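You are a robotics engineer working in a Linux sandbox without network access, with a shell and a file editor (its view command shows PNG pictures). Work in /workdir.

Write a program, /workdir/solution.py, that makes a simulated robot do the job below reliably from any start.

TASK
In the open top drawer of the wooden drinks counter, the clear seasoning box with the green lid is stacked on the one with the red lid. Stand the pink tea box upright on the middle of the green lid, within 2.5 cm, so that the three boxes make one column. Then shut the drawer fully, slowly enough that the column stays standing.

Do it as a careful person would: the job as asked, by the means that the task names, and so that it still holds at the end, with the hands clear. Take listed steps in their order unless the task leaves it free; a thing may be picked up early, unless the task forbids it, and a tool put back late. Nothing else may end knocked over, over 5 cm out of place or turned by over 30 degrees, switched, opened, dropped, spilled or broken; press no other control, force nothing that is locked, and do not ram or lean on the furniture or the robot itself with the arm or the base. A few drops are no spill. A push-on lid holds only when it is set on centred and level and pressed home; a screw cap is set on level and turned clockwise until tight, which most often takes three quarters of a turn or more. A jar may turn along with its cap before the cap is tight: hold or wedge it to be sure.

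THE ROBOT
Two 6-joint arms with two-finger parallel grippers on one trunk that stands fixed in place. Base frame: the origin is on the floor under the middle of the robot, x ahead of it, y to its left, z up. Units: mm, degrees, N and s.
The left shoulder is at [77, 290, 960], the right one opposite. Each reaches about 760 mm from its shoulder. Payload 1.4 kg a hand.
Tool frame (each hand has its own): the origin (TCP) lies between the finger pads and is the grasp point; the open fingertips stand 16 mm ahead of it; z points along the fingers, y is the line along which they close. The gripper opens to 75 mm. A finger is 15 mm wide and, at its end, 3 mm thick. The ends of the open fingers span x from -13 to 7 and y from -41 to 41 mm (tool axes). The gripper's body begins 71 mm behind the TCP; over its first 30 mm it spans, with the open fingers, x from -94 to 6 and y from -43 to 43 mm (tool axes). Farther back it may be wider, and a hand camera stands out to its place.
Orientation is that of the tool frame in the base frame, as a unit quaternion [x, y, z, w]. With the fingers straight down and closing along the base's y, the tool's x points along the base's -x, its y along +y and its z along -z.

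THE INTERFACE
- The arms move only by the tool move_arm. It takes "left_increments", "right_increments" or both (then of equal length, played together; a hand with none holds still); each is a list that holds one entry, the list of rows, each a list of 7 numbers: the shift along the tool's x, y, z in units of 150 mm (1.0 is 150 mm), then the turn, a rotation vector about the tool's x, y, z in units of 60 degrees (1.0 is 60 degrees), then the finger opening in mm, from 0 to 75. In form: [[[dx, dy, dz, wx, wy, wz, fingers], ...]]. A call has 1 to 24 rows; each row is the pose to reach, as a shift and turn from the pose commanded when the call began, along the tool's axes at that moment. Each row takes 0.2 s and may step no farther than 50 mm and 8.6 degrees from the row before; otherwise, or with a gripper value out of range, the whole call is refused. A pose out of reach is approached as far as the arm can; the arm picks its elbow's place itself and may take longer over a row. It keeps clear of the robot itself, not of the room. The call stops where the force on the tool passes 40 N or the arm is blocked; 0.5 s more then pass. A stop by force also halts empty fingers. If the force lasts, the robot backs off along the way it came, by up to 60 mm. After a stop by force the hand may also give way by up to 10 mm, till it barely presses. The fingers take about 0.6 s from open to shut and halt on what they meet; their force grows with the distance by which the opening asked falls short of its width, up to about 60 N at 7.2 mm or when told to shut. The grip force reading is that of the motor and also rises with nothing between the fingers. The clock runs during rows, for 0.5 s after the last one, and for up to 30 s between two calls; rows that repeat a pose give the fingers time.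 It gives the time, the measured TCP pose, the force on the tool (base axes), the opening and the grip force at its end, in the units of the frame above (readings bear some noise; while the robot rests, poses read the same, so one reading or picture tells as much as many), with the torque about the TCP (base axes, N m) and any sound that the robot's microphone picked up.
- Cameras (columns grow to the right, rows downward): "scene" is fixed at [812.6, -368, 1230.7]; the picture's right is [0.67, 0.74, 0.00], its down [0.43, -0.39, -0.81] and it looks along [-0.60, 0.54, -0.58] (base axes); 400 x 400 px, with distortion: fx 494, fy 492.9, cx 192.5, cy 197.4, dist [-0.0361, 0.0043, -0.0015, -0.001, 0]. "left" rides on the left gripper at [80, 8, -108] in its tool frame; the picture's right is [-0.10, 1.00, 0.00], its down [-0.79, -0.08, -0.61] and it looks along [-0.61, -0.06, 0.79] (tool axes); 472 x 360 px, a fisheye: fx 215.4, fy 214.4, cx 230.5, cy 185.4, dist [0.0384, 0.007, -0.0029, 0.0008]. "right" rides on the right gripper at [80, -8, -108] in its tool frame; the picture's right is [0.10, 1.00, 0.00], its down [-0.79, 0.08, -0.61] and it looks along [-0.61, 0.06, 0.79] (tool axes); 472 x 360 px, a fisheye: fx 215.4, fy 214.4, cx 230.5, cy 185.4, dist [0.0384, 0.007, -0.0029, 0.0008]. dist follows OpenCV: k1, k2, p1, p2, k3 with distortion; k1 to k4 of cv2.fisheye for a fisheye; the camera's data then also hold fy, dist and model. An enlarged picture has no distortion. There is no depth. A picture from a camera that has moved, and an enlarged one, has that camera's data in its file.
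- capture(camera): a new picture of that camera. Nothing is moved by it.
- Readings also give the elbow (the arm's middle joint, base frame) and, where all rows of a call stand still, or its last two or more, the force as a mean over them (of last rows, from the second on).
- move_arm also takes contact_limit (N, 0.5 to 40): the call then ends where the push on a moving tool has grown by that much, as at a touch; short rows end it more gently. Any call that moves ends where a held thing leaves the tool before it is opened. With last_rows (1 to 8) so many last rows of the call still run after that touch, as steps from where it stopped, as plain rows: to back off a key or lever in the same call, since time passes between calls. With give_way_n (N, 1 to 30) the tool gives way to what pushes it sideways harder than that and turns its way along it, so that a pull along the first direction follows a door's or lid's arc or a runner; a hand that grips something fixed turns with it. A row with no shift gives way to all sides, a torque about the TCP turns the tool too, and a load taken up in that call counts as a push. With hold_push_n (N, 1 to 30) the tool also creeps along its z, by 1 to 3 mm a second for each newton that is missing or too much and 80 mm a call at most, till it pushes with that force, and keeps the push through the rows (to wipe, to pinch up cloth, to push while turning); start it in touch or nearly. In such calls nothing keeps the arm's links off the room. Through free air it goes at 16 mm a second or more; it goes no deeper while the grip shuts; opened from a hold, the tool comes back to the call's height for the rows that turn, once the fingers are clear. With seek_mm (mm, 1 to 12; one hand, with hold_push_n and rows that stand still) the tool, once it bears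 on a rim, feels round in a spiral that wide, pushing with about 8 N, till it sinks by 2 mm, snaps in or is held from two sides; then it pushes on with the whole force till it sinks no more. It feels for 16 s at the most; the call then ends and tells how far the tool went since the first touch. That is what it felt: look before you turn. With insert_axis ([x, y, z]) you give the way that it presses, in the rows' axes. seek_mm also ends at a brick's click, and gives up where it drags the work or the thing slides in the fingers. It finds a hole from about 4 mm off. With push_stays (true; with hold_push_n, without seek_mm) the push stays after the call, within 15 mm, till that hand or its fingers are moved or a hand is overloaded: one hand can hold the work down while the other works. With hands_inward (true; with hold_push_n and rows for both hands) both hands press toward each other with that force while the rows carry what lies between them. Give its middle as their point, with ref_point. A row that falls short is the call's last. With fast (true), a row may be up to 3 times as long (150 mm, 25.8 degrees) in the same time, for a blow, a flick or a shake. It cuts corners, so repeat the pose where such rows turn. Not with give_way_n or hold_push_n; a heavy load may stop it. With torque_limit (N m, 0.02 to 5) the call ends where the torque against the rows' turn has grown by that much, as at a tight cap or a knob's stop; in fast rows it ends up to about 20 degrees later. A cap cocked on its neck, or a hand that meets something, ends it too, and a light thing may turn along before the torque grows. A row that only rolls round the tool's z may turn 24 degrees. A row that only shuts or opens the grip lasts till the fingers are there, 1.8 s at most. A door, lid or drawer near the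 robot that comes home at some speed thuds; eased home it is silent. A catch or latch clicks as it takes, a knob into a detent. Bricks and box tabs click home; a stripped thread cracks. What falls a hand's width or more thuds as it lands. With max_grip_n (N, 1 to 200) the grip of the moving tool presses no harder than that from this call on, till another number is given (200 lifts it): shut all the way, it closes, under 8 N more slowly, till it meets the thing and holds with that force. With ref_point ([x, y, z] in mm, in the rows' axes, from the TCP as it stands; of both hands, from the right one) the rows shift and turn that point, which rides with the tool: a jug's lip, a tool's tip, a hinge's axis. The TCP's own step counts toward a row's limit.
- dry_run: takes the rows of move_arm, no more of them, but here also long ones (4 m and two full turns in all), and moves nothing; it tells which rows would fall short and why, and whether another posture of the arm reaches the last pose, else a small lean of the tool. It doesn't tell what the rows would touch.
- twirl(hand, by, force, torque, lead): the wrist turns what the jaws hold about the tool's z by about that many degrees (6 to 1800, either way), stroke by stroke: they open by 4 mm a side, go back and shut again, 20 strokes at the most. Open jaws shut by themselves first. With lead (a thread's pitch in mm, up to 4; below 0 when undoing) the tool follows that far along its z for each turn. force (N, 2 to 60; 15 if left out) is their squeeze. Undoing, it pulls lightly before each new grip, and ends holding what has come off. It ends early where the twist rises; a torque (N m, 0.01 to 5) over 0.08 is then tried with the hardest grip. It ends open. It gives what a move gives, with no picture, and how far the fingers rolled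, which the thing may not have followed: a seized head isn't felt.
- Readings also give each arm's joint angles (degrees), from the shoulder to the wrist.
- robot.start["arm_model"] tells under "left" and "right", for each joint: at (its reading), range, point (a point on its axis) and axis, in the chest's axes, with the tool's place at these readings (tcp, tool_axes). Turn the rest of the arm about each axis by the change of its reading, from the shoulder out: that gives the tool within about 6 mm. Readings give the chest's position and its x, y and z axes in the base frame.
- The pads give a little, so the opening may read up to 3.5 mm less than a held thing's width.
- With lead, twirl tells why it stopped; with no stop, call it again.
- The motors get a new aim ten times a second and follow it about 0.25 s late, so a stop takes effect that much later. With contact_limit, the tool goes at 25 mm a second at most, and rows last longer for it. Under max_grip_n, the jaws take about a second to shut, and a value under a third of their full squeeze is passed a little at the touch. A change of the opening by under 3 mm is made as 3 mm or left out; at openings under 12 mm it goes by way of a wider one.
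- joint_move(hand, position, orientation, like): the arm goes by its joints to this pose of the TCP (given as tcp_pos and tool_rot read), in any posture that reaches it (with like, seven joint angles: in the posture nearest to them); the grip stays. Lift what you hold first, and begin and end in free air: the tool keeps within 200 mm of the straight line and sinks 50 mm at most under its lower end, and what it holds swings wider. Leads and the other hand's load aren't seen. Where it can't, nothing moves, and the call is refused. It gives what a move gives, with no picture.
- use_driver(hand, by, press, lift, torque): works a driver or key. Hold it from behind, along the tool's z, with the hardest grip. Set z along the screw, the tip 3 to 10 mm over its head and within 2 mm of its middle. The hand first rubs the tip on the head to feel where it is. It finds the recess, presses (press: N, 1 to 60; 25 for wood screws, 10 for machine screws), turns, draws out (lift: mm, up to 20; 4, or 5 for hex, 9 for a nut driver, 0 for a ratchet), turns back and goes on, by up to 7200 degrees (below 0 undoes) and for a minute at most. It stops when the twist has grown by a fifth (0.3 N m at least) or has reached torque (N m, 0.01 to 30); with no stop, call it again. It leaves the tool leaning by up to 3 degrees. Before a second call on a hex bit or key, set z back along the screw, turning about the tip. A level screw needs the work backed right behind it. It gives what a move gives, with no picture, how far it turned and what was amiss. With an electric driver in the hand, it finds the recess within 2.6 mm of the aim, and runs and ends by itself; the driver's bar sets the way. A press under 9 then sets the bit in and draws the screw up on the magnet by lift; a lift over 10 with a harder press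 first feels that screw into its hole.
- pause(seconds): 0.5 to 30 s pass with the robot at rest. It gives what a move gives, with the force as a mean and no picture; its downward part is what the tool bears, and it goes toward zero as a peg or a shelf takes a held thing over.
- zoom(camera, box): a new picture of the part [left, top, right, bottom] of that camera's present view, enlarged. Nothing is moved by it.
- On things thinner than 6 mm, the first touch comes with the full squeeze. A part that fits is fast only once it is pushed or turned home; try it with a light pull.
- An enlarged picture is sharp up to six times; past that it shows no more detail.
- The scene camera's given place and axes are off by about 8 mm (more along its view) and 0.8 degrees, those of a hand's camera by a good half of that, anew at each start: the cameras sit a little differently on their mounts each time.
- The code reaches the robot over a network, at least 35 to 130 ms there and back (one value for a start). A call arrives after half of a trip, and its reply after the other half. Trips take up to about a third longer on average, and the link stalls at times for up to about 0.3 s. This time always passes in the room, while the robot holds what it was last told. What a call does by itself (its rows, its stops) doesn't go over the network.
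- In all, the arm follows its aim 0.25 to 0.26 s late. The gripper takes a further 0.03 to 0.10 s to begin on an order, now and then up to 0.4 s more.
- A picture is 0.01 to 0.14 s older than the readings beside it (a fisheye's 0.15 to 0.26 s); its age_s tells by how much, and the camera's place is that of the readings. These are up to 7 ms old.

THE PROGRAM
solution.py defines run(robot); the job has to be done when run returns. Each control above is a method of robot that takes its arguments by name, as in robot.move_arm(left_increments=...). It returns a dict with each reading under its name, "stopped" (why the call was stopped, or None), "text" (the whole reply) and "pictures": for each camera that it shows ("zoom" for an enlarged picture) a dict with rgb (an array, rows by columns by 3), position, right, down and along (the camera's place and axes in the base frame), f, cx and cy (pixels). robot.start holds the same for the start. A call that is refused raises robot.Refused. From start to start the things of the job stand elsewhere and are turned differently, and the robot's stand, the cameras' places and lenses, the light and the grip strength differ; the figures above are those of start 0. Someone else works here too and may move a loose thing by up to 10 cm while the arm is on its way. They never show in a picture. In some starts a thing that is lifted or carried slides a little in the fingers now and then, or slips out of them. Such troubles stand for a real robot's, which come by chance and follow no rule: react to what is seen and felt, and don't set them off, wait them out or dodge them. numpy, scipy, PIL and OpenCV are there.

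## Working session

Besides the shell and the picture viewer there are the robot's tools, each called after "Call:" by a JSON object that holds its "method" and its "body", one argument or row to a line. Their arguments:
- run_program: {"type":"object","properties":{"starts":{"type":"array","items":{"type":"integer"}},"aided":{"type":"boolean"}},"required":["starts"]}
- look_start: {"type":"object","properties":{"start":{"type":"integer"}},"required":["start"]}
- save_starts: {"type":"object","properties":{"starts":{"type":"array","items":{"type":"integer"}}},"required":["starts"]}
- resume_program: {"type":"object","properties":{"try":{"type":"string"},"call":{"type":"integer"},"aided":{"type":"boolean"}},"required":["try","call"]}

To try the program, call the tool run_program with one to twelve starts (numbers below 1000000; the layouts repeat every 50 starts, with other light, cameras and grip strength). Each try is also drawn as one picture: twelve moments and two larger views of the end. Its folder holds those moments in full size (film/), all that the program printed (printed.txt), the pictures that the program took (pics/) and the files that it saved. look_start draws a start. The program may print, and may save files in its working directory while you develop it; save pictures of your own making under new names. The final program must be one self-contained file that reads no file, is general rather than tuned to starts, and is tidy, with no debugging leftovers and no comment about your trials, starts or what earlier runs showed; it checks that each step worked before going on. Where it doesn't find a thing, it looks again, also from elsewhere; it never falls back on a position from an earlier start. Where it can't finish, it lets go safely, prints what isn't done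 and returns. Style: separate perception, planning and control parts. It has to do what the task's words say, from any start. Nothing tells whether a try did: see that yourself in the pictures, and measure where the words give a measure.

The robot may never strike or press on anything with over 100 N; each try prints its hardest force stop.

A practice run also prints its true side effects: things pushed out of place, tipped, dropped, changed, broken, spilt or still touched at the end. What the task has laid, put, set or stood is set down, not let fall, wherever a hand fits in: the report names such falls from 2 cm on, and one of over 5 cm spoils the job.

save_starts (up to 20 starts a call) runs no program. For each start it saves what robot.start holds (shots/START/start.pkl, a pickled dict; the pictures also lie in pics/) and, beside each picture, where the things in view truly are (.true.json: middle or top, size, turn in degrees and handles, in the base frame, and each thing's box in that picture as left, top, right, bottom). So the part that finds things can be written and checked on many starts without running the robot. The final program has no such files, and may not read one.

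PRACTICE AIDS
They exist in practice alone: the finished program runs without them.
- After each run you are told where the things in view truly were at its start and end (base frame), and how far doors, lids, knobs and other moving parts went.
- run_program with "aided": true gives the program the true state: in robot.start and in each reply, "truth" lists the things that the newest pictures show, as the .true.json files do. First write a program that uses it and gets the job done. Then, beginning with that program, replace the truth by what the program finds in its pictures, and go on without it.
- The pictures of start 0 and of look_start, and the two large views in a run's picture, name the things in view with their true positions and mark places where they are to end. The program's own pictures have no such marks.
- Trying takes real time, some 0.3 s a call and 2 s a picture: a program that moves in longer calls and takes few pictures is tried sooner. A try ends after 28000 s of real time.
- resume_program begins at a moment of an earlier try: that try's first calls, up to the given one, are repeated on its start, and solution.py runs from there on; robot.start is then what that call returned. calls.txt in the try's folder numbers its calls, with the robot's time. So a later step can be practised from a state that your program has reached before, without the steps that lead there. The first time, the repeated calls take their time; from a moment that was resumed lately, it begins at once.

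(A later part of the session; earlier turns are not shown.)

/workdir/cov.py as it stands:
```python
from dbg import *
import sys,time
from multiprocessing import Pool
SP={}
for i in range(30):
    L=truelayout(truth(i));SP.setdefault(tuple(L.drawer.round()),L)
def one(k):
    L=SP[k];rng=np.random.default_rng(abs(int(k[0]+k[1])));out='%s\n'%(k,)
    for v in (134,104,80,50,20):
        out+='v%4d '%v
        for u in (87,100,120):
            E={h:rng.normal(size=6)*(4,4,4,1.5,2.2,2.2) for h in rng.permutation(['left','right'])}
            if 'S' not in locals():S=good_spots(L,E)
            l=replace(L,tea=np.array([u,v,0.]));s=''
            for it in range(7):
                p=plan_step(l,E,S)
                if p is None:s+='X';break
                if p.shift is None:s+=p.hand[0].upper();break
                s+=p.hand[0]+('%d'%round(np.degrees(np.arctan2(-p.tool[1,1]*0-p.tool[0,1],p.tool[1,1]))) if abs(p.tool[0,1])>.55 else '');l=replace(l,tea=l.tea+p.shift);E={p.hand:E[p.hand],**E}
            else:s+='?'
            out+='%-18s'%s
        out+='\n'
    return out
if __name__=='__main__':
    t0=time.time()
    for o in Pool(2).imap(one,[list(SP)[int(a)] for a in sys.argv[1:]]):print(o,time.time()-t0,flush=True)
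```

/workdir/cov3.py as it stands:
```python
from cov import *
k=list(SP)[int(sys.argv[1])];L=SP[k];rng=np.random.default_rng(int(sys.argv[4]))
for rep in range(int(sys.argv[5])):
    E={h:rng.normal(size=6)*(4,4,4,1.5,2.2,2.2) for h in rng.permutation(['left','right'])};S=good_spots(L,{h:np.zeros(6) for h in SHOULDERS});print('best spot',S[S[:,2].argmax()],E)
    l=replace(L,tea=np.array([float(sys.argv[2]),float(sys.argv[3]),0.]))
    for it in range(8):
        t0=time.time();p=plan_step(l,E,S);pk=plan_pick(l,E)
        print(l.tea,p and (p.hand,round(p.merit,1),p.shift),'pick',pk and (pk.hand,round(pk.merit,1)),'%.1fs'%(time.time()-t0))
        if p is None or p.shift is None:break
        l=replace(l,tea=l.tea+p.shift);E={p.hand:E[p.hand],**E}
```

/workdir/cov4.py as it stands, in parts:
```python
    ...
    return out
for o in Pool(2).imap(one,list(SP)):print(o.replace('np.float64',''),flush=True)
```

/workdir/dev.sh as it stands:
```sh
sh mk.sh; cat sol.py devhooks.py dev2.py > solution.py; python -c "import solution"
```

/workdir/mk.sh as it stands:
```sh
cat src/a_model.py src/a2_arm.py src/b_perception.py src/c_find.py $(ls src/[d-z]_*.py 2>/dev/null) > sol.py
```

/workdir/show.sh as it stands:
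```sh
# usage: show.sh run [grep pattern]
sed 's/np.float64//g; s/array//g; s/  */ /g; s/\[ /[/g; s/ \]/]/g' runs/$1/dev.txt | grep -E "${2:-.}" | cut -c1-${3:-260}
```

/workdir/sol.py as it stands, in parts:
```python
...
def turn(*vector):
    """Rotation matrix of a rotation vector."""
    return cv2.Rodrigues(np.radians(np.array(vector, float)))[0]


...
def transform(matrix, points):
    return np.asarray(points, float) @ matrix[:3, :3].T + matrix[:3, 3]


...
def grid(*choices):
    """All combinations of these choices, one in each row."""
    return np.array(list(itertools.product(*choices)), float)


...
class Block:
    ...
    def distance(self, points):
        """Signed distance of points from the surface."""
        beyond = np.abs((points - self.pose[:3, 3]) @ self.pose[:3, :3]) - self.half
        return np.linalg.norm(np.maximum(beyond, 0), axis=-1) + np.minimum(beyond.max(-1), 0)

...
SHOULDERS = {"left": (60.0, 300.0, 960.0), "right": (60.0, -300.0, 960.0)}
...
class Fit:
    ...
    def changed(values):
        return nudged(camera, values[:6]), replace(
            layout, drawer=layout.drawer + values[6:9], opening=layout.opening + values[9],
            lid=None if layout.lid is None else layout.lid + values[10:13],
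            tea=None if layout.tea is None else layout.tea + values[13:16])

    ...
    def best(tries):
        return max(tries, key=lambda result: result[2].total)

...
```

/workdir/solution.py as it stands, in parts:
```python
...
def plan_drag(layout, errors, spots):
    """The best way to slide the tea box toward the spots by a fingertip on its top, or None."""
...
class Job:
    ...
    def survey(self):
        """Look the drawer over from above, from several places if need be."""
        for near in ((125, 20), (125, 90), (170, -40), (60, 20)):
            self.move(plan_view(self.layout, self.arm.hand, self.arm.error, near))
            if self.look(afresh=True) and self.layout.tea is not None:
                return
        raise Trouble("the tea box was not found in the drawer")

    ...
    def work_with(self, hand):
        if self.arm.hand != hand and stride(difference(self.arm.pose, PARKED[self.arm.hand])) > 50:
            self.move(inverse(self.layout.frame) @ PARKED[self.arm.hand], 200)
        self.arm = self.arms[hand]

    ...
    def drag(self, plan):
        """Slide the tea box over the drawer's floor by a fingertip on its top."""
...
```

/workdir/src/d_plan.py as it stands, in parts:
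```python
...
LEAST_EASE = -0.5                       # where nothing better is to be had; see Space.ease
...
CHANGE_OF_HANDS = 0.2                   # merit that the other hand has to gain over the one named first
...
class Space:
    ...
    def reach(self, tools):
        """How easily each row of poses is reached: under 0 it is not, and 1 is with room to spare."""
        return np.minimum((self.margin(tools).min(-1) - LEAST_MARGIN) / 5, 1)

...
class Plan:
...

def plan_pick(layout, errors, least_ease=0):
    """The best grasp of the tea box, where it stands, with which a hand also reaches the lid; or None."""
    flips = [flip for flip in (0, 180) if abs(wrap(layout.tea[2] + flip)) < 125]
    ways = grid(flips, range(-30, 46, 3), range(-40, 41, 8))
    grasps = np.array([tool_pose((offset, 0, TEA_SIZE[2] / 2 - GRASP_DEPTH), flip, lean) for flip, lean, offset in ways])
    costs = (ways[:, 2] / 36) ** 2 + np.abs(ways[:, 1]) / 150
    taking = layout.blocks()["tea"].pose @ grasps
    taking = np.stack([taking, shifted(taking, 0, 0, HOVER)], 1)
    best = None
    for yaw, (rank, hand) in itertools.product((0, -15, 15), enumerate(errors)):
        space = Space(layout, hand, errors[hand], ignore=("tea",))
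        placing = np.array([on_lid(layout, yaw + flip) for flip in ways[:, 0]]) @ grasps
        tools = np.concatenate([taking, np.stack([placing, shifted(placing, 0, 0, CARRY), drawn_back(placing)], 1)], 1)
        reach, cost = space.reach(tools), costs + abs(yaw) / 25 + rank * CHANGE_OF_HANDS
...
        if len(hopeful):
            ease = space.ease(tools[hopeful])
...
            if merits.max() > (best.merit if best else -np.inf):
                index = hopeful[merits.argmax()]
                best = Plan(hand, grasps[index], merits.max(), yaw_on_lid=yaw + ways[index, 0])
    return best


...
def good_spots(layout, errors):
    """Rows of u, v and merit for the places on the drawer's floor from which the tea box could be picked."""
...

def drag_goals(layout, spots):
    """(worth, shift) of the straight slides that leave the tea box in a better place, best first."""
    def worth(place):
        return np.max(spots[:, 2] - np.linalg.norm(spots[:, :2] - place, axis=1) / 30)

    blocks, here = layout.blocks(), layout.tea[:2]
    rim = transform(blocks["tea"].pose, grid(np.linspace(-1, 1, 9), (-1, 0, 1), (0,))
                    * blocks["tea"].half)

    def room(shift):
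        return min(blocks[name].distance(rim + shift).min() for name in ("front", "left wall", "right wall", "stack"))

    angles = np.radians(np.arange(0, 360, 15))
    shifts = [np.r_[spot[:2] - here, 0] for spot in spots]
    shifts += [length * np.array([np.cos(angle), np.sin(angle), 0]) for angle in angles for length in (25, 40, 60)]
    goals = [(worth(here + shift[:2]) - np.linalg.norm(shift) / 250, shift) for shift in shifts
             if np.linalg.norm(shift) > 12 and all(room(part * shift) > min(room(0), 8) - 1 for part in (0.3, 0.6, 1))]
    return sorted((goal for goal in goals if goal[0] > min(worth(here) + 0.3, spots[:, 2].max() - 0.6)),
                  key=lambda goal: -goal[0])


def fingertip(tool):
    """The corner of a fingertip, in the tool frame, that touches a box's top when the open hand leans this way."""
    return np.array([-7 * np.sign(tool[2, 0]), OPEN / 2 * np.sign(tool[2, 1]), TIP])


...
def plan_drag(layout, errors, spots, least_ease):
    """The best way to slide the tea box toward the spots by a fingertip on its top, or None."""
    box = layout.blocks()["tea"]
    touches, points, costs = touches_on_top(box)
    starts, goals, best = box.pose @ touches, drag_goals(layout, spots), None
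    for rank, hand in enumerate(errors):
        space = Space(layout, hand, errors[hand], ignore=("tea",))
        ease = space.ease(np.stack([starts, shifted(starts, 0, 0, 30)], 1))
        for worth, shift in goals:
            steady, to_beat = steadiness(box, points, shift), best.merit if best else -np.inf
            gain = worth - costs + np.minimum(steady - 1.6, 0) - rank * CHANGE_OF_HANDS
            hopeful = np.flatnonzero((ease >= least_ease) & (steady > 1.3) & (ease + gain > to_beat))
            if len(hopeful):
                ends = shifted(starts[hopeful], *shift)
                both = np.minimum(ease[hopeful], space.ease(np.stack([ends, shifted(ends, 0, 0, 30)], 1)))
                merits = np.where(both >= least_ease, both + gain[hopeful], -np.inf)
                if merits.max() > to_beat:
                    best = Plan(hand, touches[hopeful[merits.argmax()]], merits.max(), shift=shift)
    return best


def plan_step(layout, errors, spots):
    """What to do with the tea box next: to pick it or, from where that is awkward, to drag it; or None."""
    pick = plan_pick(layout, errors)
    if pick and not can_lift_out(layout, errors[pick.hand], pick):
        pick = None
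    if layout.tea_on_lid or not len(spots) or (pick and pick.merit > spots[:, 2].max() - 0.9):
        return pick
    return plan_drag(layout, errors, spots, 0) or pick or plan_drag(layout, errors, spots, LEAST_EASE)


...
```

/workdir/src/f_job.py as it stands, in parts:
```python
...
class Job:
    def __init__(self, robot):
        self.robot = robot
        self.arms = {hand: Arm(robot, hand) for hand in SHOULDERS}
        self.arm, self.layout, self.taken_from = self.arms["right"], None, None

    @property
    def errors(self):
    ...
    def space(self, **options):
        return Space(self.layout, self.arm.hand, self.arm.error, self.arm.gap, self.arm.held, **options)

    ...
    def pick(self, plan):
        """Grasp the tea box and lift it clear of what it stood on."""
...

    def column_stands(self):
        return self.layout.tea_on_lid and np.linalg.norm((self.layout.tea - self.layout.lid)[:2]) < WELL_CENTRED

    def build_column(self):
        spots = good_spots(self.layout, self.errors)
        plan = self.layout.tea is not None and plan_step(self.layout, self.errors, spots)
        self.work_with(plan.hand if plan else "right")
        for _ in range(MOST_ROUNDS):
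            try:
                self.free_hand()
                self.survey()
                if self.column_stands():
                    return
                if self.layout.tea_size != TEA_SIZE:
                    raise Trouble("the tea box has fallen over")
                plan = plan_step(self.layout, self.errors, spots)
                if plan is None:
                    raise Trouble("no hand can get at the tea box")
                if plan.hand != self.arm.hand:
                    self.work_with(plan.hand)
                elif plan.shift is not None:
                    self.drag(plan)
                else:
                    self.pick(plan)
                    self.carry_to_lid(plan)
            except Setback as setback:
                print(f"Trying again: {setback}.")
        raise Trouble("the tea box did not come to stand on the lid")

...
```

```bash
cd /workdir && python - <<'E'
def sub(f,a,b):
    s=open(f).read();assert s.count(a)==1,(f,a,s.count(a));open(f,'w').write(s.replace(a,b))
sub('src/d_plan.py',"def plan_pick(layout, errors, least_ease=0):",'''def graded(ease):
    """The merit of an ease: much less where reach or room are short, and none where they are too short."""
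    return np.where(ease >= LEAST_EASE, ease - 0.8 * (ease < 0), -np.inf)


def plan_pick(layout, errors):''')
sub('src/d_plan.py','''        reach, cost = space.reach(tools), costs + abs(yaw) / 25 + rank * CHANGE_OF_HANDS
        hopeful = np.flatnonzero((reach >= least_ease) & (reach - cost > (best.merit if best else -np.inf)))
        if len(hopeful):
            ease = space.ease(tools[hopeful])
            merits = np.where(ease >= least_ease, ease - cost[hopeful], -np.inf)
            if merits.max() > (best.merit if best else -np.inf):
''','''        cost, to_beat = costs + abs(yaw) / 25 + rank * CHANGE_OF_HANDS, best.merit if best else -np.inf
        hopeful = np.flatnonzero(graded(space.reach(tools)) - cost > to_beat)
        if len(hopeful):
            merits = graded(space.ease(tools[hopeful])) - cost[hopeful]
            if merits.max() > to_beat:
''')
s=open('src/d_plan.py').read()
i=s.index('def drag_goals');j=s.index('def fingertip')
s=s[:i]+'''def worth(place, spots):
    """The merit of the best spot near a place, less something for the way to it."""
    return np.max(spots[:, 2] - np.linalg.norm(spots[:, :2] - place[:2], axis=1) / 30)


def drag_goals(layout, spots):
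    """(worth, shift) of the straight slides that leave the tea box in a better place, best first."""
    blocks = layout.blocks()
    rim = transform(blocks["tea"].pose, grid(np.linspace(-1, 1, 9), (-1, 0, 1), (0,)) * blocks["tea"].half)

    def room(shift):
        return min(blocks[name].distance(rim + shift).min() for name in ("front", "left wall", "right wall", "stack"))

    shifts = [np.r_[spot[:2] - layout.tea[:2], 0] for spot in spots]
    shifts += [length * turn(0, 0, angle)[:, 0] for angle in range(0, 360, 15) for length in (25, 40, 60)]
    goals = [(worth(layout.tea + shift, spots) - np.linalg.norm(shift) / 250, shift) for shift in shifts
             if np.linalg.norm(shift) > 12 and all(room(part * shift) > min(room(0), 8) - 1 for part in (0.3, 0.6, 1))]
    least = min(worth(layout.tea, spots) + 0.3, spots[:, 2].max() - 0.6)
    return sorted((goal for goal in goals if goal[0] > least), key=lambda goal: -goal[0])


'''+s[j:]
s=s.replace("for worth, shift in goals:","for value, shift in goals:").replace("gain = worth - costs","gain = value - costs")
s=s.replace('''    if layout.tea_on_lid or not len(spots) or (pick and pick.merit > spots[:, 2].max() - 0.9):
        return pick
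''','''    if layout.tea_on_lid or not len(spots):
        return pick
    if pick and max(pick.merit + 0.9, worth(layout.tea, spots) + 0.3) > spots[:, 2].max():
        return pick
''')
open('src/d_plan.py','w').write(s)
sub('src/f_job.py','''        spots = good_spots(self.layout, self.errors)
        plan = self.layout.tea is not None and plan_step(self.layout, self.errors, spots)
''','''        plan = self.layout.tea is not None and self.next_step()
''')
sub('src/f_job.py','''                plan = plan_step(self.layout, self.errors, spots)
''','''                plan = self.next_step()
''')
sub('src/f_job.py','''    def column_stands(self):''','''    def next_step(self):
        """Plan what to do with the tea box; the good spots are worked out anew if their grounds have changed."""
        grounds = np.r_[self.layout.lid[:2] / 6, self.arms["left"].error[3:], self.arms["right"].error[3:]]
        if self.spots is None or np.abs(grounds - self.spot_grounds).max() > 1.2:
            self.spots, self.spot_grounds = good_spots(self.layout, self.errors), grounds
        return plan_step(self.layout, self.errors, self.spots)

    def column_stands(self):''')
sub('src/f_job.py','''self.arms["right"], None, None
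''','''self.arms["right"], None, None
        self.spots, self.spot_grounds = None, None
''')
s=open('cov3.py').read().replace("{h:np.zeros(6) for h in SHOULDERS});","E);").replace(";S=good",";t0=time.time();S=good").replace("print('best spot',","print('%.1fs best spot'%(time.time()-t0),");open('cov3.py','w').write(s)
E
sh mk.sh; python cov3.py 7 120 20 1 5 | sed 's/np.float64//g; s/np.str_//g; s/array//g' | cut -c1-150 | tail -9
```

```text
[120.  20.   0.] (('left'), (-0.5), ([38.6, 10.4,  0. ])) pick None 6.3s
[158.6  30.4   0. ] (('right'), (-0.5), None) pick (('right'), (-0.5)) 0.8s
1.9s best spot [195.  48.   0.] {('right'): ([ 0.7,  0.4, -4.9, -1. , -0.2, -2.1]), ('left'): ([-0.4,  0.4,  0.1, -0.8,  1.3,  2. ])}
[120.  20.   0.] (('left'), (-0.7), ([38.6, 10.4,  0. ])) pick None 6.3s
[158.6  30.4   0. ] (('right'), (-0.6), None) pick (('right'), (-0.6)) 0.8s
1.9s best spot [225.   84.   -0.1] {('right'): ([-3.3,  2.9, -2. ,  1.3, -2.4,  2. ]), ('left'): ([-0.1, -5. , -1.3,  0.1,  0.6, -2.2])}
[120.  20.   0.] (('left'), (-1.4), ([30., 28.,  0.])) pick None 6.1s
[150.  48.   0.] (('left'), (-0.8), ([60.,  0.,  0.])) pick (('right'), (-1.1)) 5.8s
[210.  48.   0.] (('right'), (-0.5), None) pick (('right'), (-0.5)) 0.8s
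```

```bash
cd /workdir && cat > dev3.py <<'E'

_bc=Job.build_column
def _hard(s):
    k=(round(s.layout.drawer[2]/45),s.layout.drawer[0])
    target=(95,85) if k[0]==0 and k[1]<368 else (95,60) if k[0]==0 else (105,90) if k[1]>433 else (95,104)
    spots=np.array([[*target,0.]]);s.work_with('right')
    for _ in range(9):
        try:
            s.survey()
            if np.linalg.norm(s.layout.tea[:2]-target)<16:break
            p=plan_drag(s.layout,s.errors,spots,0)
            if p is None:break
            print('HARD',p.hand,p.tool[:3,2]*10,p.tool[:3,0]*10,p.tool[:3,3],p.shift)
            if p.hand!=s.arm.hand:s.work_with(p.hand)
            else:s.drag(p)
        except Setback as e:print('Trying (hard)',e)
    print('HARD done',s.layout.tea);_bc(s)
Job.build_column=_hard
E
sh dev.sh; cat dev3.py >> solution.py
```

```text
(no output)
```

Call:
{"method": "run_program", "body": {
  "starts": [25,17,11],
  "aided": true
}}

```text
start 25: the program ran to its end; ended at 310 s after 159 calls; force stops 0; side effects: none; picture: runs/018_start25/film.png
truly, at the start (base frame, mm): lotus tea box middle [525.0, 123.0, 611.0], turned -180.0 degrees; lid of the sugar box middle [474.0, -70.0, 714.0], turned to -0.0 degrees (shut 0.0, open 110.0); top drawer of the drinks counter middle [532.0, 5.0, 647.0], slid to 300.0 (shut 0.0, open 391.0); sugar box middle [470.0, -70.0, 678.0], turned 90.0 degrees; lid of the salt box middle [474.0, -70.0, 642.0], turned to -0.0 degrees (shut 0.0, open 110.0); takeaway cup middle [720.0, -200.0, 890.0], turned 90.0 degrees; salt box middle [470.0, -70.0, 606.0], turned 90.0 degrees; dessert bowl middle [720.0, -74.0, 866.0], turned 90.0 degrees; takeaway cup middle [720.0, -295.0, 890.0], turned 90.0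 degrees; takeaway cup middle [720.0, -390.0, 890.0], turned 90.0 degrees; dessert bowl middle [720.0, 61.0, 866.0], turned 90.0 degrees; dessert spoon middle [625.0, -61.0, 575.0], turned 90.0 degrees
truly, at the end (base frame, mm): lotus tea box middle [774.0, -70.0, 755.0], turned 172.0 degrees; lid of the sugar box middle [776.0, -70.0, 714.0], turned to -0.0 degrees (shut 0.0, open 110.0); top drawer of the drinks counter middle [832.0, 5.0, 647.0], slid to -0.0 (shut 0.0, open 391.0); block of tofu middle [130.0, -700.0, 840.0]; plate of tofu middle [130.0, -700.0, 831.0], turned 90.0 degrees
truly, parts that move: lid of the sugar box turns from 0 (shut) to 110 (open) degrees: -0 at the start, -0 to -0 on the way, -0 at the end; top drawer of the drinks counter slides from 0 (shut) to 391 (open) mm: 300 at the start, -0 to 300.2 on the way, -0 at the end; lid of the salt box turns from 0 (shut) to 110 (open) degrees: -0 at the start, -0 to -0 on the way, -0 at the end; second door of the drinks counter turns from 0 (shut) to 110 (open) degrees: 0 at the start, 0 to 0 on the way, 0 at the end; second drawer of the drinks counter slides from 0 (shut) to 391 (open) mm: 0 at the start, 0 to 0 on the way, 0 at the end

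start 17: the program ran to its end; ended at 723 s after 401 calls; force stops 0; side effects: none; picture: runs/018_start17/film.png
truly, at the start (base frame, mm): lotus tea box middle [595.0, 81.0, 611.0], turned -180.0 degrees; lid of the sugar box middle [524.0, -120.0, 714.0], turned to -0.0 degrees (shut 0.0, open 110.0); top drawer of the drinks counter middle [582.0, -45.0, 647.0], slid to 300.0 (shut 0.0, open 391.0); sugar box middle [520.0, -120.0, 678.0], turned 90.0 degrees; lid of the salt box middle [524.0, -120.0, 642.0], turned to -0.0 degrees (shut 0.0, open 110.0); salt box middle [520.0, -120.0, 606.0], turned 90.0 degrees; takeaway cup middle [770.0, -250.0, 890.0], turned 90.0 degrees
truly, at the end (base frame, mm): lotus tea box middle [815.0, -154.0, 755.0], turned 161.0 degrees; lid of the sugar box middle [809.0, -151.0, 714.0], turned to -0.0 degrees (shut 0.0, open 110.0); top drawer of the drinks counter middle [882.0, -45.0, 647.0], slid to -0.0 (shut 0.0, open 391.0)
truly, parts that move: lid of the sugar box turns from 0 (shut) to 110 (open) degrees: -0 at the start, -0 to -0 on the way, -0 at the end; top drawer of the drinks counter slides from 0 (shut) to 391 (open) mm: 300 at the start, -0 to 300.7 on the way, -0 at the end; lid of the salt box turns from 0 (shut) to 110 (open) degrees: -0 at the start, -0 to -0 on the way, -0 at the end; second door of the drinks counter turns from 0 (shut) to 110 (open) degrees: 0 at the start, 0 to 0 on the way, 0 at the end
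s blocked (hand on something outside); the commanded po
Trying (hard) stopped in row 4 (right hand): the arm was blocked (hand on something outside); the commanded po
Trying (hard) stopped in row 6 (right hand): the arm was blocked (hand on something outside); the commanded po
Trying (hard) stopped in row 4 (right hand): the arm was blocked (hand on something outside); the commanded po
Trying (hard) stopped in row 4 (right hand): the arm was blocked (hand on something outside); the commanded po

start 11: the program ran to its end; ended at 556 s after 298 calls; force stops 1, the hardest at 40 N; side effects: none; picture: runs/018_start11/film.png
truly, at the start (base frame, mm): lotus tea box middle [498.0, 96.0, 611.0], turned -135.0 degrees; lid of the sugar box middle [597.0, -68.0, 714.0], turned to -0.0 degrees (shut 0.0, open 110.0); top drawer of the drinks counter middle [585.0, 26.0, 647.0], slid to 300.0 (shut 0.0, open 391.0); bowl of soybeans middle [530.0, 361.0, 868.0], turned 135.0 degrees; juice jug middle [397.0, 454.0, 898.0], turned -135.0 degrees; dessert bowl middle [701.0, 277.0, 866.0], turned 135.0 degrees; sugar box middle [594.0, -71.0, 678.0], turned 135.0 degrees; lid of the salt box middle [597.0, -68.0, 642.0], turned to -0.0 degrees (shut 0.0, open 110.0); dessert spoon middle [643.0, 163.0, 575.0], turned 135.0 degrees; salt box middle [594.0, -71.0, 606.0], turned 135.0 degrees; dessert bowl middle [797.0, 182.0, 866.0], turned 135.0 degrees; dessert spoon middle [676.0, 201.0, 575.0], turned 135.0 degrees
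truly, at the end (base frame, mm): lotus tea box middle [822.0, 155.0, 755.0], turned -137.0 degrees; lid of the sugar box middle [823.0, 154.0, 714.0], turned to -0.0 degrees (shut 0.0, open 110.0); top drawer of the drinks counter middle [797.0, 238.0, 647.0], slid to -0.0 (shut 0.0, open 391.0); juice jug middle [397.0, 454.0, 898.0], turned -135.0 degrees; bowl of soybeans middle [530.0, 361.0, 868.0], turned 135.0 degrees
truly, parts that move: lid of the sugar box turns from 0 (shut) to 110 (open) degrees: -0 at the start, -0 to -0 on the way, -0 at the end; top drawer of the drinks counter slides from 0 (shut) to 391 (open) mm: 300 at the start, -0 to 300 on the way, -0 at the end; lid of the salt box turns from 0 (shut) to 110 (open) degrees: -0 at the start, -0 to -0 on the way, -0 at the end; motor switch of the cane press turns from -12 (shut) to 12 (open) degrees: -12 at the start, -12 to -12 on the way, -12 at the end; front roller of the cane press turns from 0 (shut) to 360 (open) degrees: -0 at the start, -0 to -0 on the way, -0 at the end; second door of the drinks counter turns from 0 (shut) to 110 (open) degrees: 0 at the start, 0 to 0 on the way, 0 at the end
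Trying (hard) the tea box has been moved
Trying again: stopped in row 4 (right hand): the force on the tool passed its limit at 40 N (the readings are
```

```bash
cd /workdir && sh show.sh 018_start17 "HARD|PLAN|Trying|LOOK" 400 | sed -E 's/ TRUE \(\(/ T/; s/ 574.0//; s/ (pa|le|ri|wo|li|te)[01]\.[0-9]+\/[0-9]+//g; s/ op[0-9]+//' | awk '/^LOOK/{l=$0; next}{print substr(l,1,170); l=""; print substr($0,1,130)}' | grep . | head -90
```

```text
LOOK #5 ok d30 err [0.3 1.3 0.4 1.8 -0.7 -0.3] at [94.3 21.5 886.4] lid [132.9 -75.4 -0.2] tea [202.8 128. -0.5] T[202.6, 126. , 611.]), 0, 0) 
HARD right [6.4 3.5 -6.8] [-7.7 2.9 -5.7] [8.1 -19.5 35.4] [-17.7 -17.7 0.]
LOOK #11 ok d4 err [-5.3 1.6 4. 1.8 -0.5 0.] at [210.7 107.4 663.3] lid [132.9 -75.4 -0.1] tea [202.8 127.9 -0.7] T[202.6, 126. , 611.]), 0, 0) 
Trying (hard) stopped in row 4 (right hand): the arm was blocked (hand on something outside); the commanded pose is now the measur
LOOK #18 ok d15 err [0.3 1.6 -0.6 1.7 -0.7 -0.5] at [98.8 6.1 873.9] lid [132.4 -75.5 0.] tea [202.8 127.7 -0.1] T[202.6, 126. , 611.]), 0, 0) 
HARD right [6.4 3.5 -6.8] [-7.7 2.9 -5.7] [8.1 -19.5 35.4] [-17.7 -17.7 0.]
LOOK #24 ok d4 err [-5.1 -0.8 4.4 2.2 -0.6 -0.1] at [216.4 107.5 671.1] lid [132.5 -75.4 0.] tea [202.8 127.3 -0.4] T[202.6, 126. , 611.]), 0, 0) 
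Trying (hard) stopped in row 4 (right hand): the arm was blocked (hand on something outside); the commanded pose is now the measur
LOOK #31 ok d16 err [0. 1.7 -0.2 1.7 -0.8 -0.5] at [101.3 -5.7 876.9] lid [132.3 -75.6 -0.] tea [203.6 127.9 -0.5] T[203.6, 127. , 611.]), 0, 0) 
HARD right [6.4 3.5 -6.8] [-7.7 2.9 -5.7] [8.1 -19.5 35.4] [-17.7 -17.7 0.]
LOOK #37 ok d4 err [-5.5 -0.3 3.8 2.1 -0.5 -0.1] at [208.4 104.1 661.] lid [132.3 -75.6 -0.] tea [203.6 127.9 -0.8] T[203.6, 127. , 611.]), 0, 0) 
Trying (hard) stopped in row 4 (right hand): the arm was blocked (hand on something outside); the commanded pose is now the measur
LOOK #44 ok d16 err [0.3 1.7 -0.2 1.7 -0.8 -0.5] at [101.8 -6.5 880.] lid [132.2 -75.5 0.] tea [203.7 128.1 -0.7] T[203.6, 127. , 611.]), 0, 0) 
HARD right [6.4 3.5 -6.8] [-7.7 2.9 -5.7] [8.1 -19.5 35.4] [-17.7 -17.7 0.]
LOOK #50 ok d4 err [-4.7 -0.2 3.7 1.8 -0.5 -0.3] at [210.3 104.7 660.9] lid [132.2 -75.5 0.] tea [203.6 128.1 -0.7] T[203.6, 127. , 611.]), 0, 0) 
Trying (hard) stopped in row 4 (right hand): the arm was blocked (hand on something outside); the commanded pose is now the measur
LOOK #58 ok d16 err [0.1 1.5 -0. 1.8 -0.8 -0.5] at [99.7 6.4 878.8] lid [132.5 -75.6 -0.2] tea [204.2 129.1 0.4] T[203.6, 127. , 611.]), 0, 0) 
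HARD right [6.4 3.5 -6.8] [-7.7 2.9 -5.7] [8.1 -19.5 35.4] [-20. -34.6 0.]
LOOK #64 ok d4 err [-6. -0.6 3.2 2.4 -0.4 0.1] at [208. 102.7 656.] lid [132.5 -75.5 -0.2] tea [204.2 129.1 -0.1] T[203.6, 127. , 611.]), 0, 0) 
Trying (hard) stopped in row 4 (right hand): the arm was blocked (hand on something outside); the commanded pose is now the measur
LOOK #70 ok d16 err [0.4 1.5 -0.1 1.7 -0.8 -0.5] at [99.1 -7.8 877.7] lid [132.4 -75.7 -0.1] tea [205.2 129.1 0.2] T[204.6, 128. , 611.]), 0, 0) 
HARD right [6.4 3.5 -6.8] [-7.7 2.9 -5.7] [8.1 -19.5 35.4] [-20. -34.6 0.]
LOOK #76 ok d4 err [-4.1 0.7 4. 1.5 -0.4 0.3] at [213.9 106.6 661.9] lid [132.5 -75.6 -0.1] tea [205. 129.1 -0.3] T[204.6, 128. , 611.]), 0, 0) 
Trying (hard) stopped in row 6 (right hand): the arm was blocked (hand on something outside); the commanded pose is now the measur
LOOK #81 ok d15 err [-0.1 1.2 -1.3 1.6 -0.7 -0.5] at [99.7 5.6 876.9] lid [132.5 -75.5 -0.] tea [205.3 129.5 -0.3] T[204.6, 128. , 611.]), 0, 0) 
HARD right [6.4 3.5 -6.8] [-7.7 2.9 -5.7] [8.1 -19.5 35.4] [-20. -34.6 0.]
LOOK #87 ok d4 err [-5. -0.5 3.3 2.5 -0.5 -0.3] at [211.9 105.4 659.9] lid [132.5 -75.4 -0.] tea [205.3 129.5 -0.4] T[204.6, 128. , 611.]), 0, 0) 
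Trying (hard) stopped in row 4 (right hand): the arm was blocked (hand on something outside); the commanded pose is now the measur
LOOK #95 ok d16 err [0.4 1.5 -0.4 1.7 -0.8 -0.5] at [99.4 -7.5 875.2] lid [132.3 -75.7 -0.] tea [204.9 129.3 0.2] T[204.6, 128. , 611.]), 0, 0) 
HARD right [6.4 3.5 -6.8] [-7.7 2.9 -5.7] [8.1 -19.5 35.4] [-20. -34.6 0.]
LOOK #111 ok d18 err [0.2 1.5 0.3 1.8 -0.8 -0.4] at [101.3 -8.1 882.8] lid [132.4 -75.7 -0.] tea [206.2 129.6 -0.7] T[205.6, 129. , 611.]), 0, 0) 
HARD right [6.4 3.5 -6.8] [-7.7 2.9 -5.7] [8.1 -19.5 35.4] [-20. -34.6 0.]
LOOK #117 ok d4 err [-4.8 -1.2 3.8 2.1 -0.4 -0.2] at [218.8 111.8 670.4] lid [132.4 -75.7 -0.] tea [206.3 129.8 -0.5] T[205.6, 129. , 611.]), 0, 0) 
Trying (hard) stopped in row 4 (right hand): the arm was blocked (hand on something outside); the commanded pose is now the measur
HARD done [206.3 129.8 -0.5]
PLAN right m-0.2 z [6.4 3.5 -6.8] x [-7.7 2.9 -5.7] p [-4.9 -19.5 35.4] shift [18.7 -45.8 0.] 2.6s
LOOK #124 ok d16 err [-0.2 1.7 -0.1 1.8 -0.7 -0.5] at [100.7 9.4 878.6] lid [132.4 -75.4 -0.] tea [205.8 129.9 0.2] T[205.6, 129. , 611.]), 0, 0) 
PLAN right m-0.2 z [6.4 3.5 -6.8] x [-7.7 2.9 -5.7] p [-4.9 -19.5 35.4] shift [19.2 -45.9 0.] 2.8s
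LOOK #140 ok d18 err [0.4 1.7 0.2 1.7 -0.8 -0.4] at [100.4 -4.5 880.7] lid [121. -96.1 -15.5] tea [206.1 130.1 0.] T[205.6, 129. , 611.]), 0, 0) 
PLAN right m0.2 z [6.4 3.5 -6.8] x [-7.7 2.9 -5.7] p [-4.9 -19.5 35.4] shift [18.9 -46.1 0.] 2.9s
LOOK #156 ok d18 err [0.6 1.7 -0.1 1.7 -0.8 -0.5] at [100. -7.1 874.6] lid [120.6 -97.1 -16.1] tea [206.2 130.4 -0.4] T[205.6, 129. , 611.]), 0, 0) 
PLAN right m0.2 z [6.4 3.5 -6.8] x [-7.7 2.9 -5.7] p [-4.9 -19.5 35.4] shift [18.8 -82.4 0.] 3.1s
LOOK #172 ok d18 err [0.7 1.6 -0.2 1.7 -0.8 -0.5] at [99.6 -7.3 877.4] lid [116.5 -105. -18.6] tea [206.3 129.8 -0.2] T[205.6, 129. , 611.]), 0, 0) 
PLAN right m0.4 z [6.4 3.5 -6.8] x [-7.7 2.9 -5.7] p [-4.9 -19.5 35.4] shift [18.7 -81.8 0.] 2.7s
LOOK #188 ok d18 err [1.3 1.7 -0.1 1.7 -0.8 -0.5] at [97.2 -6.4 873.1] lid [116.3 -105.4 -18.7] tea [205.9 130.1 -0.1] T[205.6, 129. , 611.]), 0, 0) 
PLAN right m0.4 z [6.4 3.5 -6.8] x [-7.7 2.9 -5.7] p [-4.9 -19.5 35.4] shift [19.1 -82.1 0.] 2.6s
LOOK #204 ok d18 err [1.3 1.6 -0. 1.7 -0.8 -0.5] at [99. -6.7 870.2] lid [116. -105.7 -18.8] tea [207.9 130.9 -0.3] T[206.6, 130. , 611.]), 0, 0) 
PLAN right m0.3 z [6.4 3.5 -6.8] x [-7.7 2.9 -5.7] p [-4.9 -19.5 35.4] shift [17.1 -82.9 0.] 2.6s
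LOOK #220 ok d18 err [0.9 1.6 -0. 1.8 -0.8 -0.4] at [102.3 7. 884.5] lid [116. -105.7 -18.9] tea [208.7 131. -0.5] T[207.6, 130. , 611.]), 0, 0) 
PLAN right m0.3 z [6.4 3.5 -6.8] x [-7.7 2.9 -5.7] p [-4.9 -19.5 35.4] shift [16.3 -83. 0.] 2.6s
LOOK #236 ok d18 err [0.9 1.5 0.3 1.7 -0.7 -0.4] at [99.8 6.8 885.8] lid [116. -105.8 -18.9] tea [215.5 123. -2.] T[214.6, 121. , 611.]), -2, 0) 
PLAN right m0.4 z [6.4 3.5 -6.8] x [-7.7 2.9 -5.7] p [-4.9 -19.5 35.4] shift [9.5 -75. 0.] 2.6s
LOOK #255 ok d18 err [0.8 2. 0.5 1.8 -0.7 -0.4] at [102.4 7.3 886.5] lid [115.9 -105.8 -18.9] tea [215.6 123. -2.7] T[214.6, 121. , 611.]), -2, 0) 
PLAN right m0.5 z [6.4 3.5 -6.8] x [-7.7 2.9 -5.7] p [-4.9 -19.5 35.4] shift [9.4 -75. 0.] 2.5s
LOOK #271 ok d18 err [1.2 1.7 0.5 1.8 -0.7 -0.4] at [100.7 7.1 888.3] lid [116. -105.8 -18.9] tea [216.3 122. -2.7] T[215.6, 120. , 611.]), -2, 0) 
PLAN right m0.5 z [6.4 3.5 -6.8] x [-7.7 2.9 -5.7] p [-4.9 -19.5 35.4] shift [8.7 -74. 0.] 2.7s
LOOK #287 ok d18 err [0.8 1.6 0.3 1.8 -0.7 -0.4] at [100.4 6.5 887.5] lid [116. -105.8 -18.9] tea [216.4 121.9 -2.3] T[215.6, 120. , 611.]), -2, 0) 
PLAN right m0.5 z [6.4 3.5 -6.8] x [-7.7 2.9 -5.7] p [-4.9 -19.5 35.4] shift [8.6 -73.9 0.] 2.7s
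LOOK #305 ok d18 err [1. 1.7 0.3 1.8 -0.8 -0.4] at [102. -6.4 888.1] lid [115.9 -105.9 -18.8] tea [219.4 122. -3.] T[218.6, 120. , 611.]), -2, 0) 
PLAN right m0.4 z [6.4 3.5 -6.8] x [-7.7 2.9 -5.7] p [-4.9 -19.5 35.4] shift [5.6 -74. 0.] 2.6s
LOOK #323 ok d18 err [0.5 2.1 0.3 1.8 -0.7 -0.4] at [102.2 8.7 890.5] lid [115.9 -105.7 -18.8] tea [223.6 120.1 -3.4] T[222.6, 118. , 611.]), -3, 0) 
PLAN right m0.4 z [6.4 2.6 -7.2] x [-7.7 2.2 -6.] p [-17.9 -19.5 40.4] shift [1.4 -72.1 0.] 2.1s
LOOK #341 ok d18 err [0.6 1.6 0.6 1.8 -0.8 -0.4] at [102.2 7.9 890.2] lid [116. -105.8 -18.8] tea [236.2 43.1 2.] T[234.6, 44. , 611.]), 2, 0) 
PLAN right m0.3 z [7.1 0. -7.1] x [-7.1 0. -7.1] p [-24. 0. 11.5] shift None 0.8s
LOOK #367 ok d13 err [0.4 3.1 0.7 1.7 -0.8 -0.2] at [97.5 3.2 892.] lid [116.4 -105.9 -18.2] tea [123.2 -110.4 -18.7] 714.5 T[120.6, -109. , 755.]), -19, 0) 
PLAN plan_push ('right', [(([7.7, 0. , -6.4]), ([-12.3, -45. , 755.3])), (([9.7, 2.6, -0.]), ([283.5, -49.1, 745.]))])
```

```bash
cd /workdir; ls; wc -l src/*; cat show.sh sum.sh dev.sh mk.sh dev3.py
```

```text
b1.py
b2.py
cal.py
cam.py
cov.py
cov2.py
cov3.py
cov4.py
dbg.py
dev.sh
dev2.py
dev3.py
devhooks.py
devlib.py
exp1.py
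exp2.py
f1.py
hm.py
kin.py
lag.py
m.png
mk.sh
mont.py
ov.py
p1.py
p2.py
p3.py
pics
q1.py
q2.py
q3.py
q4.py
q5.py
q6.py
q7.py
q8.py
q9.py
runs
shots
show.sh
sol.py
solution.py
src
st.py
start0
sum.sh
t1.py
t2.py
t3.py
t5.py
t6.py
t7.py
t8.py
truth.py
v
   77 src/a2_arm.py
  170 src/a_model.py
  273 src/b_perception.py
  259 src/c_find.py
  337 src/d_plan.py
  122 src/e_control.py
  335 src/f_job.py
 1573 total
# usage: show.sh run [grep pattern]
sed 's/np.float64//g; s/array//g; s/  */ /g; s/\[ /[/g; s/ \]/]/g' runs/$1/dev.txt | grep -E "${2:-.}" | cut -c1-${3:-260}
for r in runs/$1*; do r=$(basename $r); echo "== $r"; sh show.sh $r "^push|limit at|PLAN|Trying|Not done|FAIL" 120 | awk '{ if ($1=="push") printf "%s(%s) ", $2, $(NF-2); else if ($1=="PLAN") printf "[%s %s %s] ", $2,$3,($0 ~ /shift None/ ? "pick":"") ; else if ($1=="LOOK") printf "F%s ",$2; else print substr($0,1,110) }' | tr -d '[' ; echo; done
sh mk.sh; cat sol.py devhooks.py dev2.py > solution.py; python -c "import solution"
cat src/a_model.py src/a2_arm.py src/b_perception.py src/c_find.py $(ls src/[d-z]_*.py 2>/dev/null) > sol.py

_bc=Job.build_column
def _hard(s):
    k=(round(s.layout.drawer[2]/45),s.layout.drawer[0])
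    target=(95,85) if k[0]==0 and k[1]<368 else (95,60) if k[0]==0 else (105,90) if k[1]>433 else (95,104)
    spots=np.array([[*target,0.]]);s.work_with('right')
    for _ in range(9):
        try:
            s.survey()
            if np.linalg.norm(s.layout.tea[:2]-target)<16:break
            p=plan_drag(s.layout,s.errors,spots,0)
            if p is None:break
            print('HARD',p.hand,p.tool[:3,2]*10,p.tool[:3,0]*10,p.tool[:3,3],p.shift)
            if p.hand!=s.arm.hand:s.work_with(p.hand)
            else:s.drag(p)
        except Setback as e:print('Trying (hard)',e)
    print('HARD done',s.layout.tea);_bc(s)
Job.build_column=_hard
```

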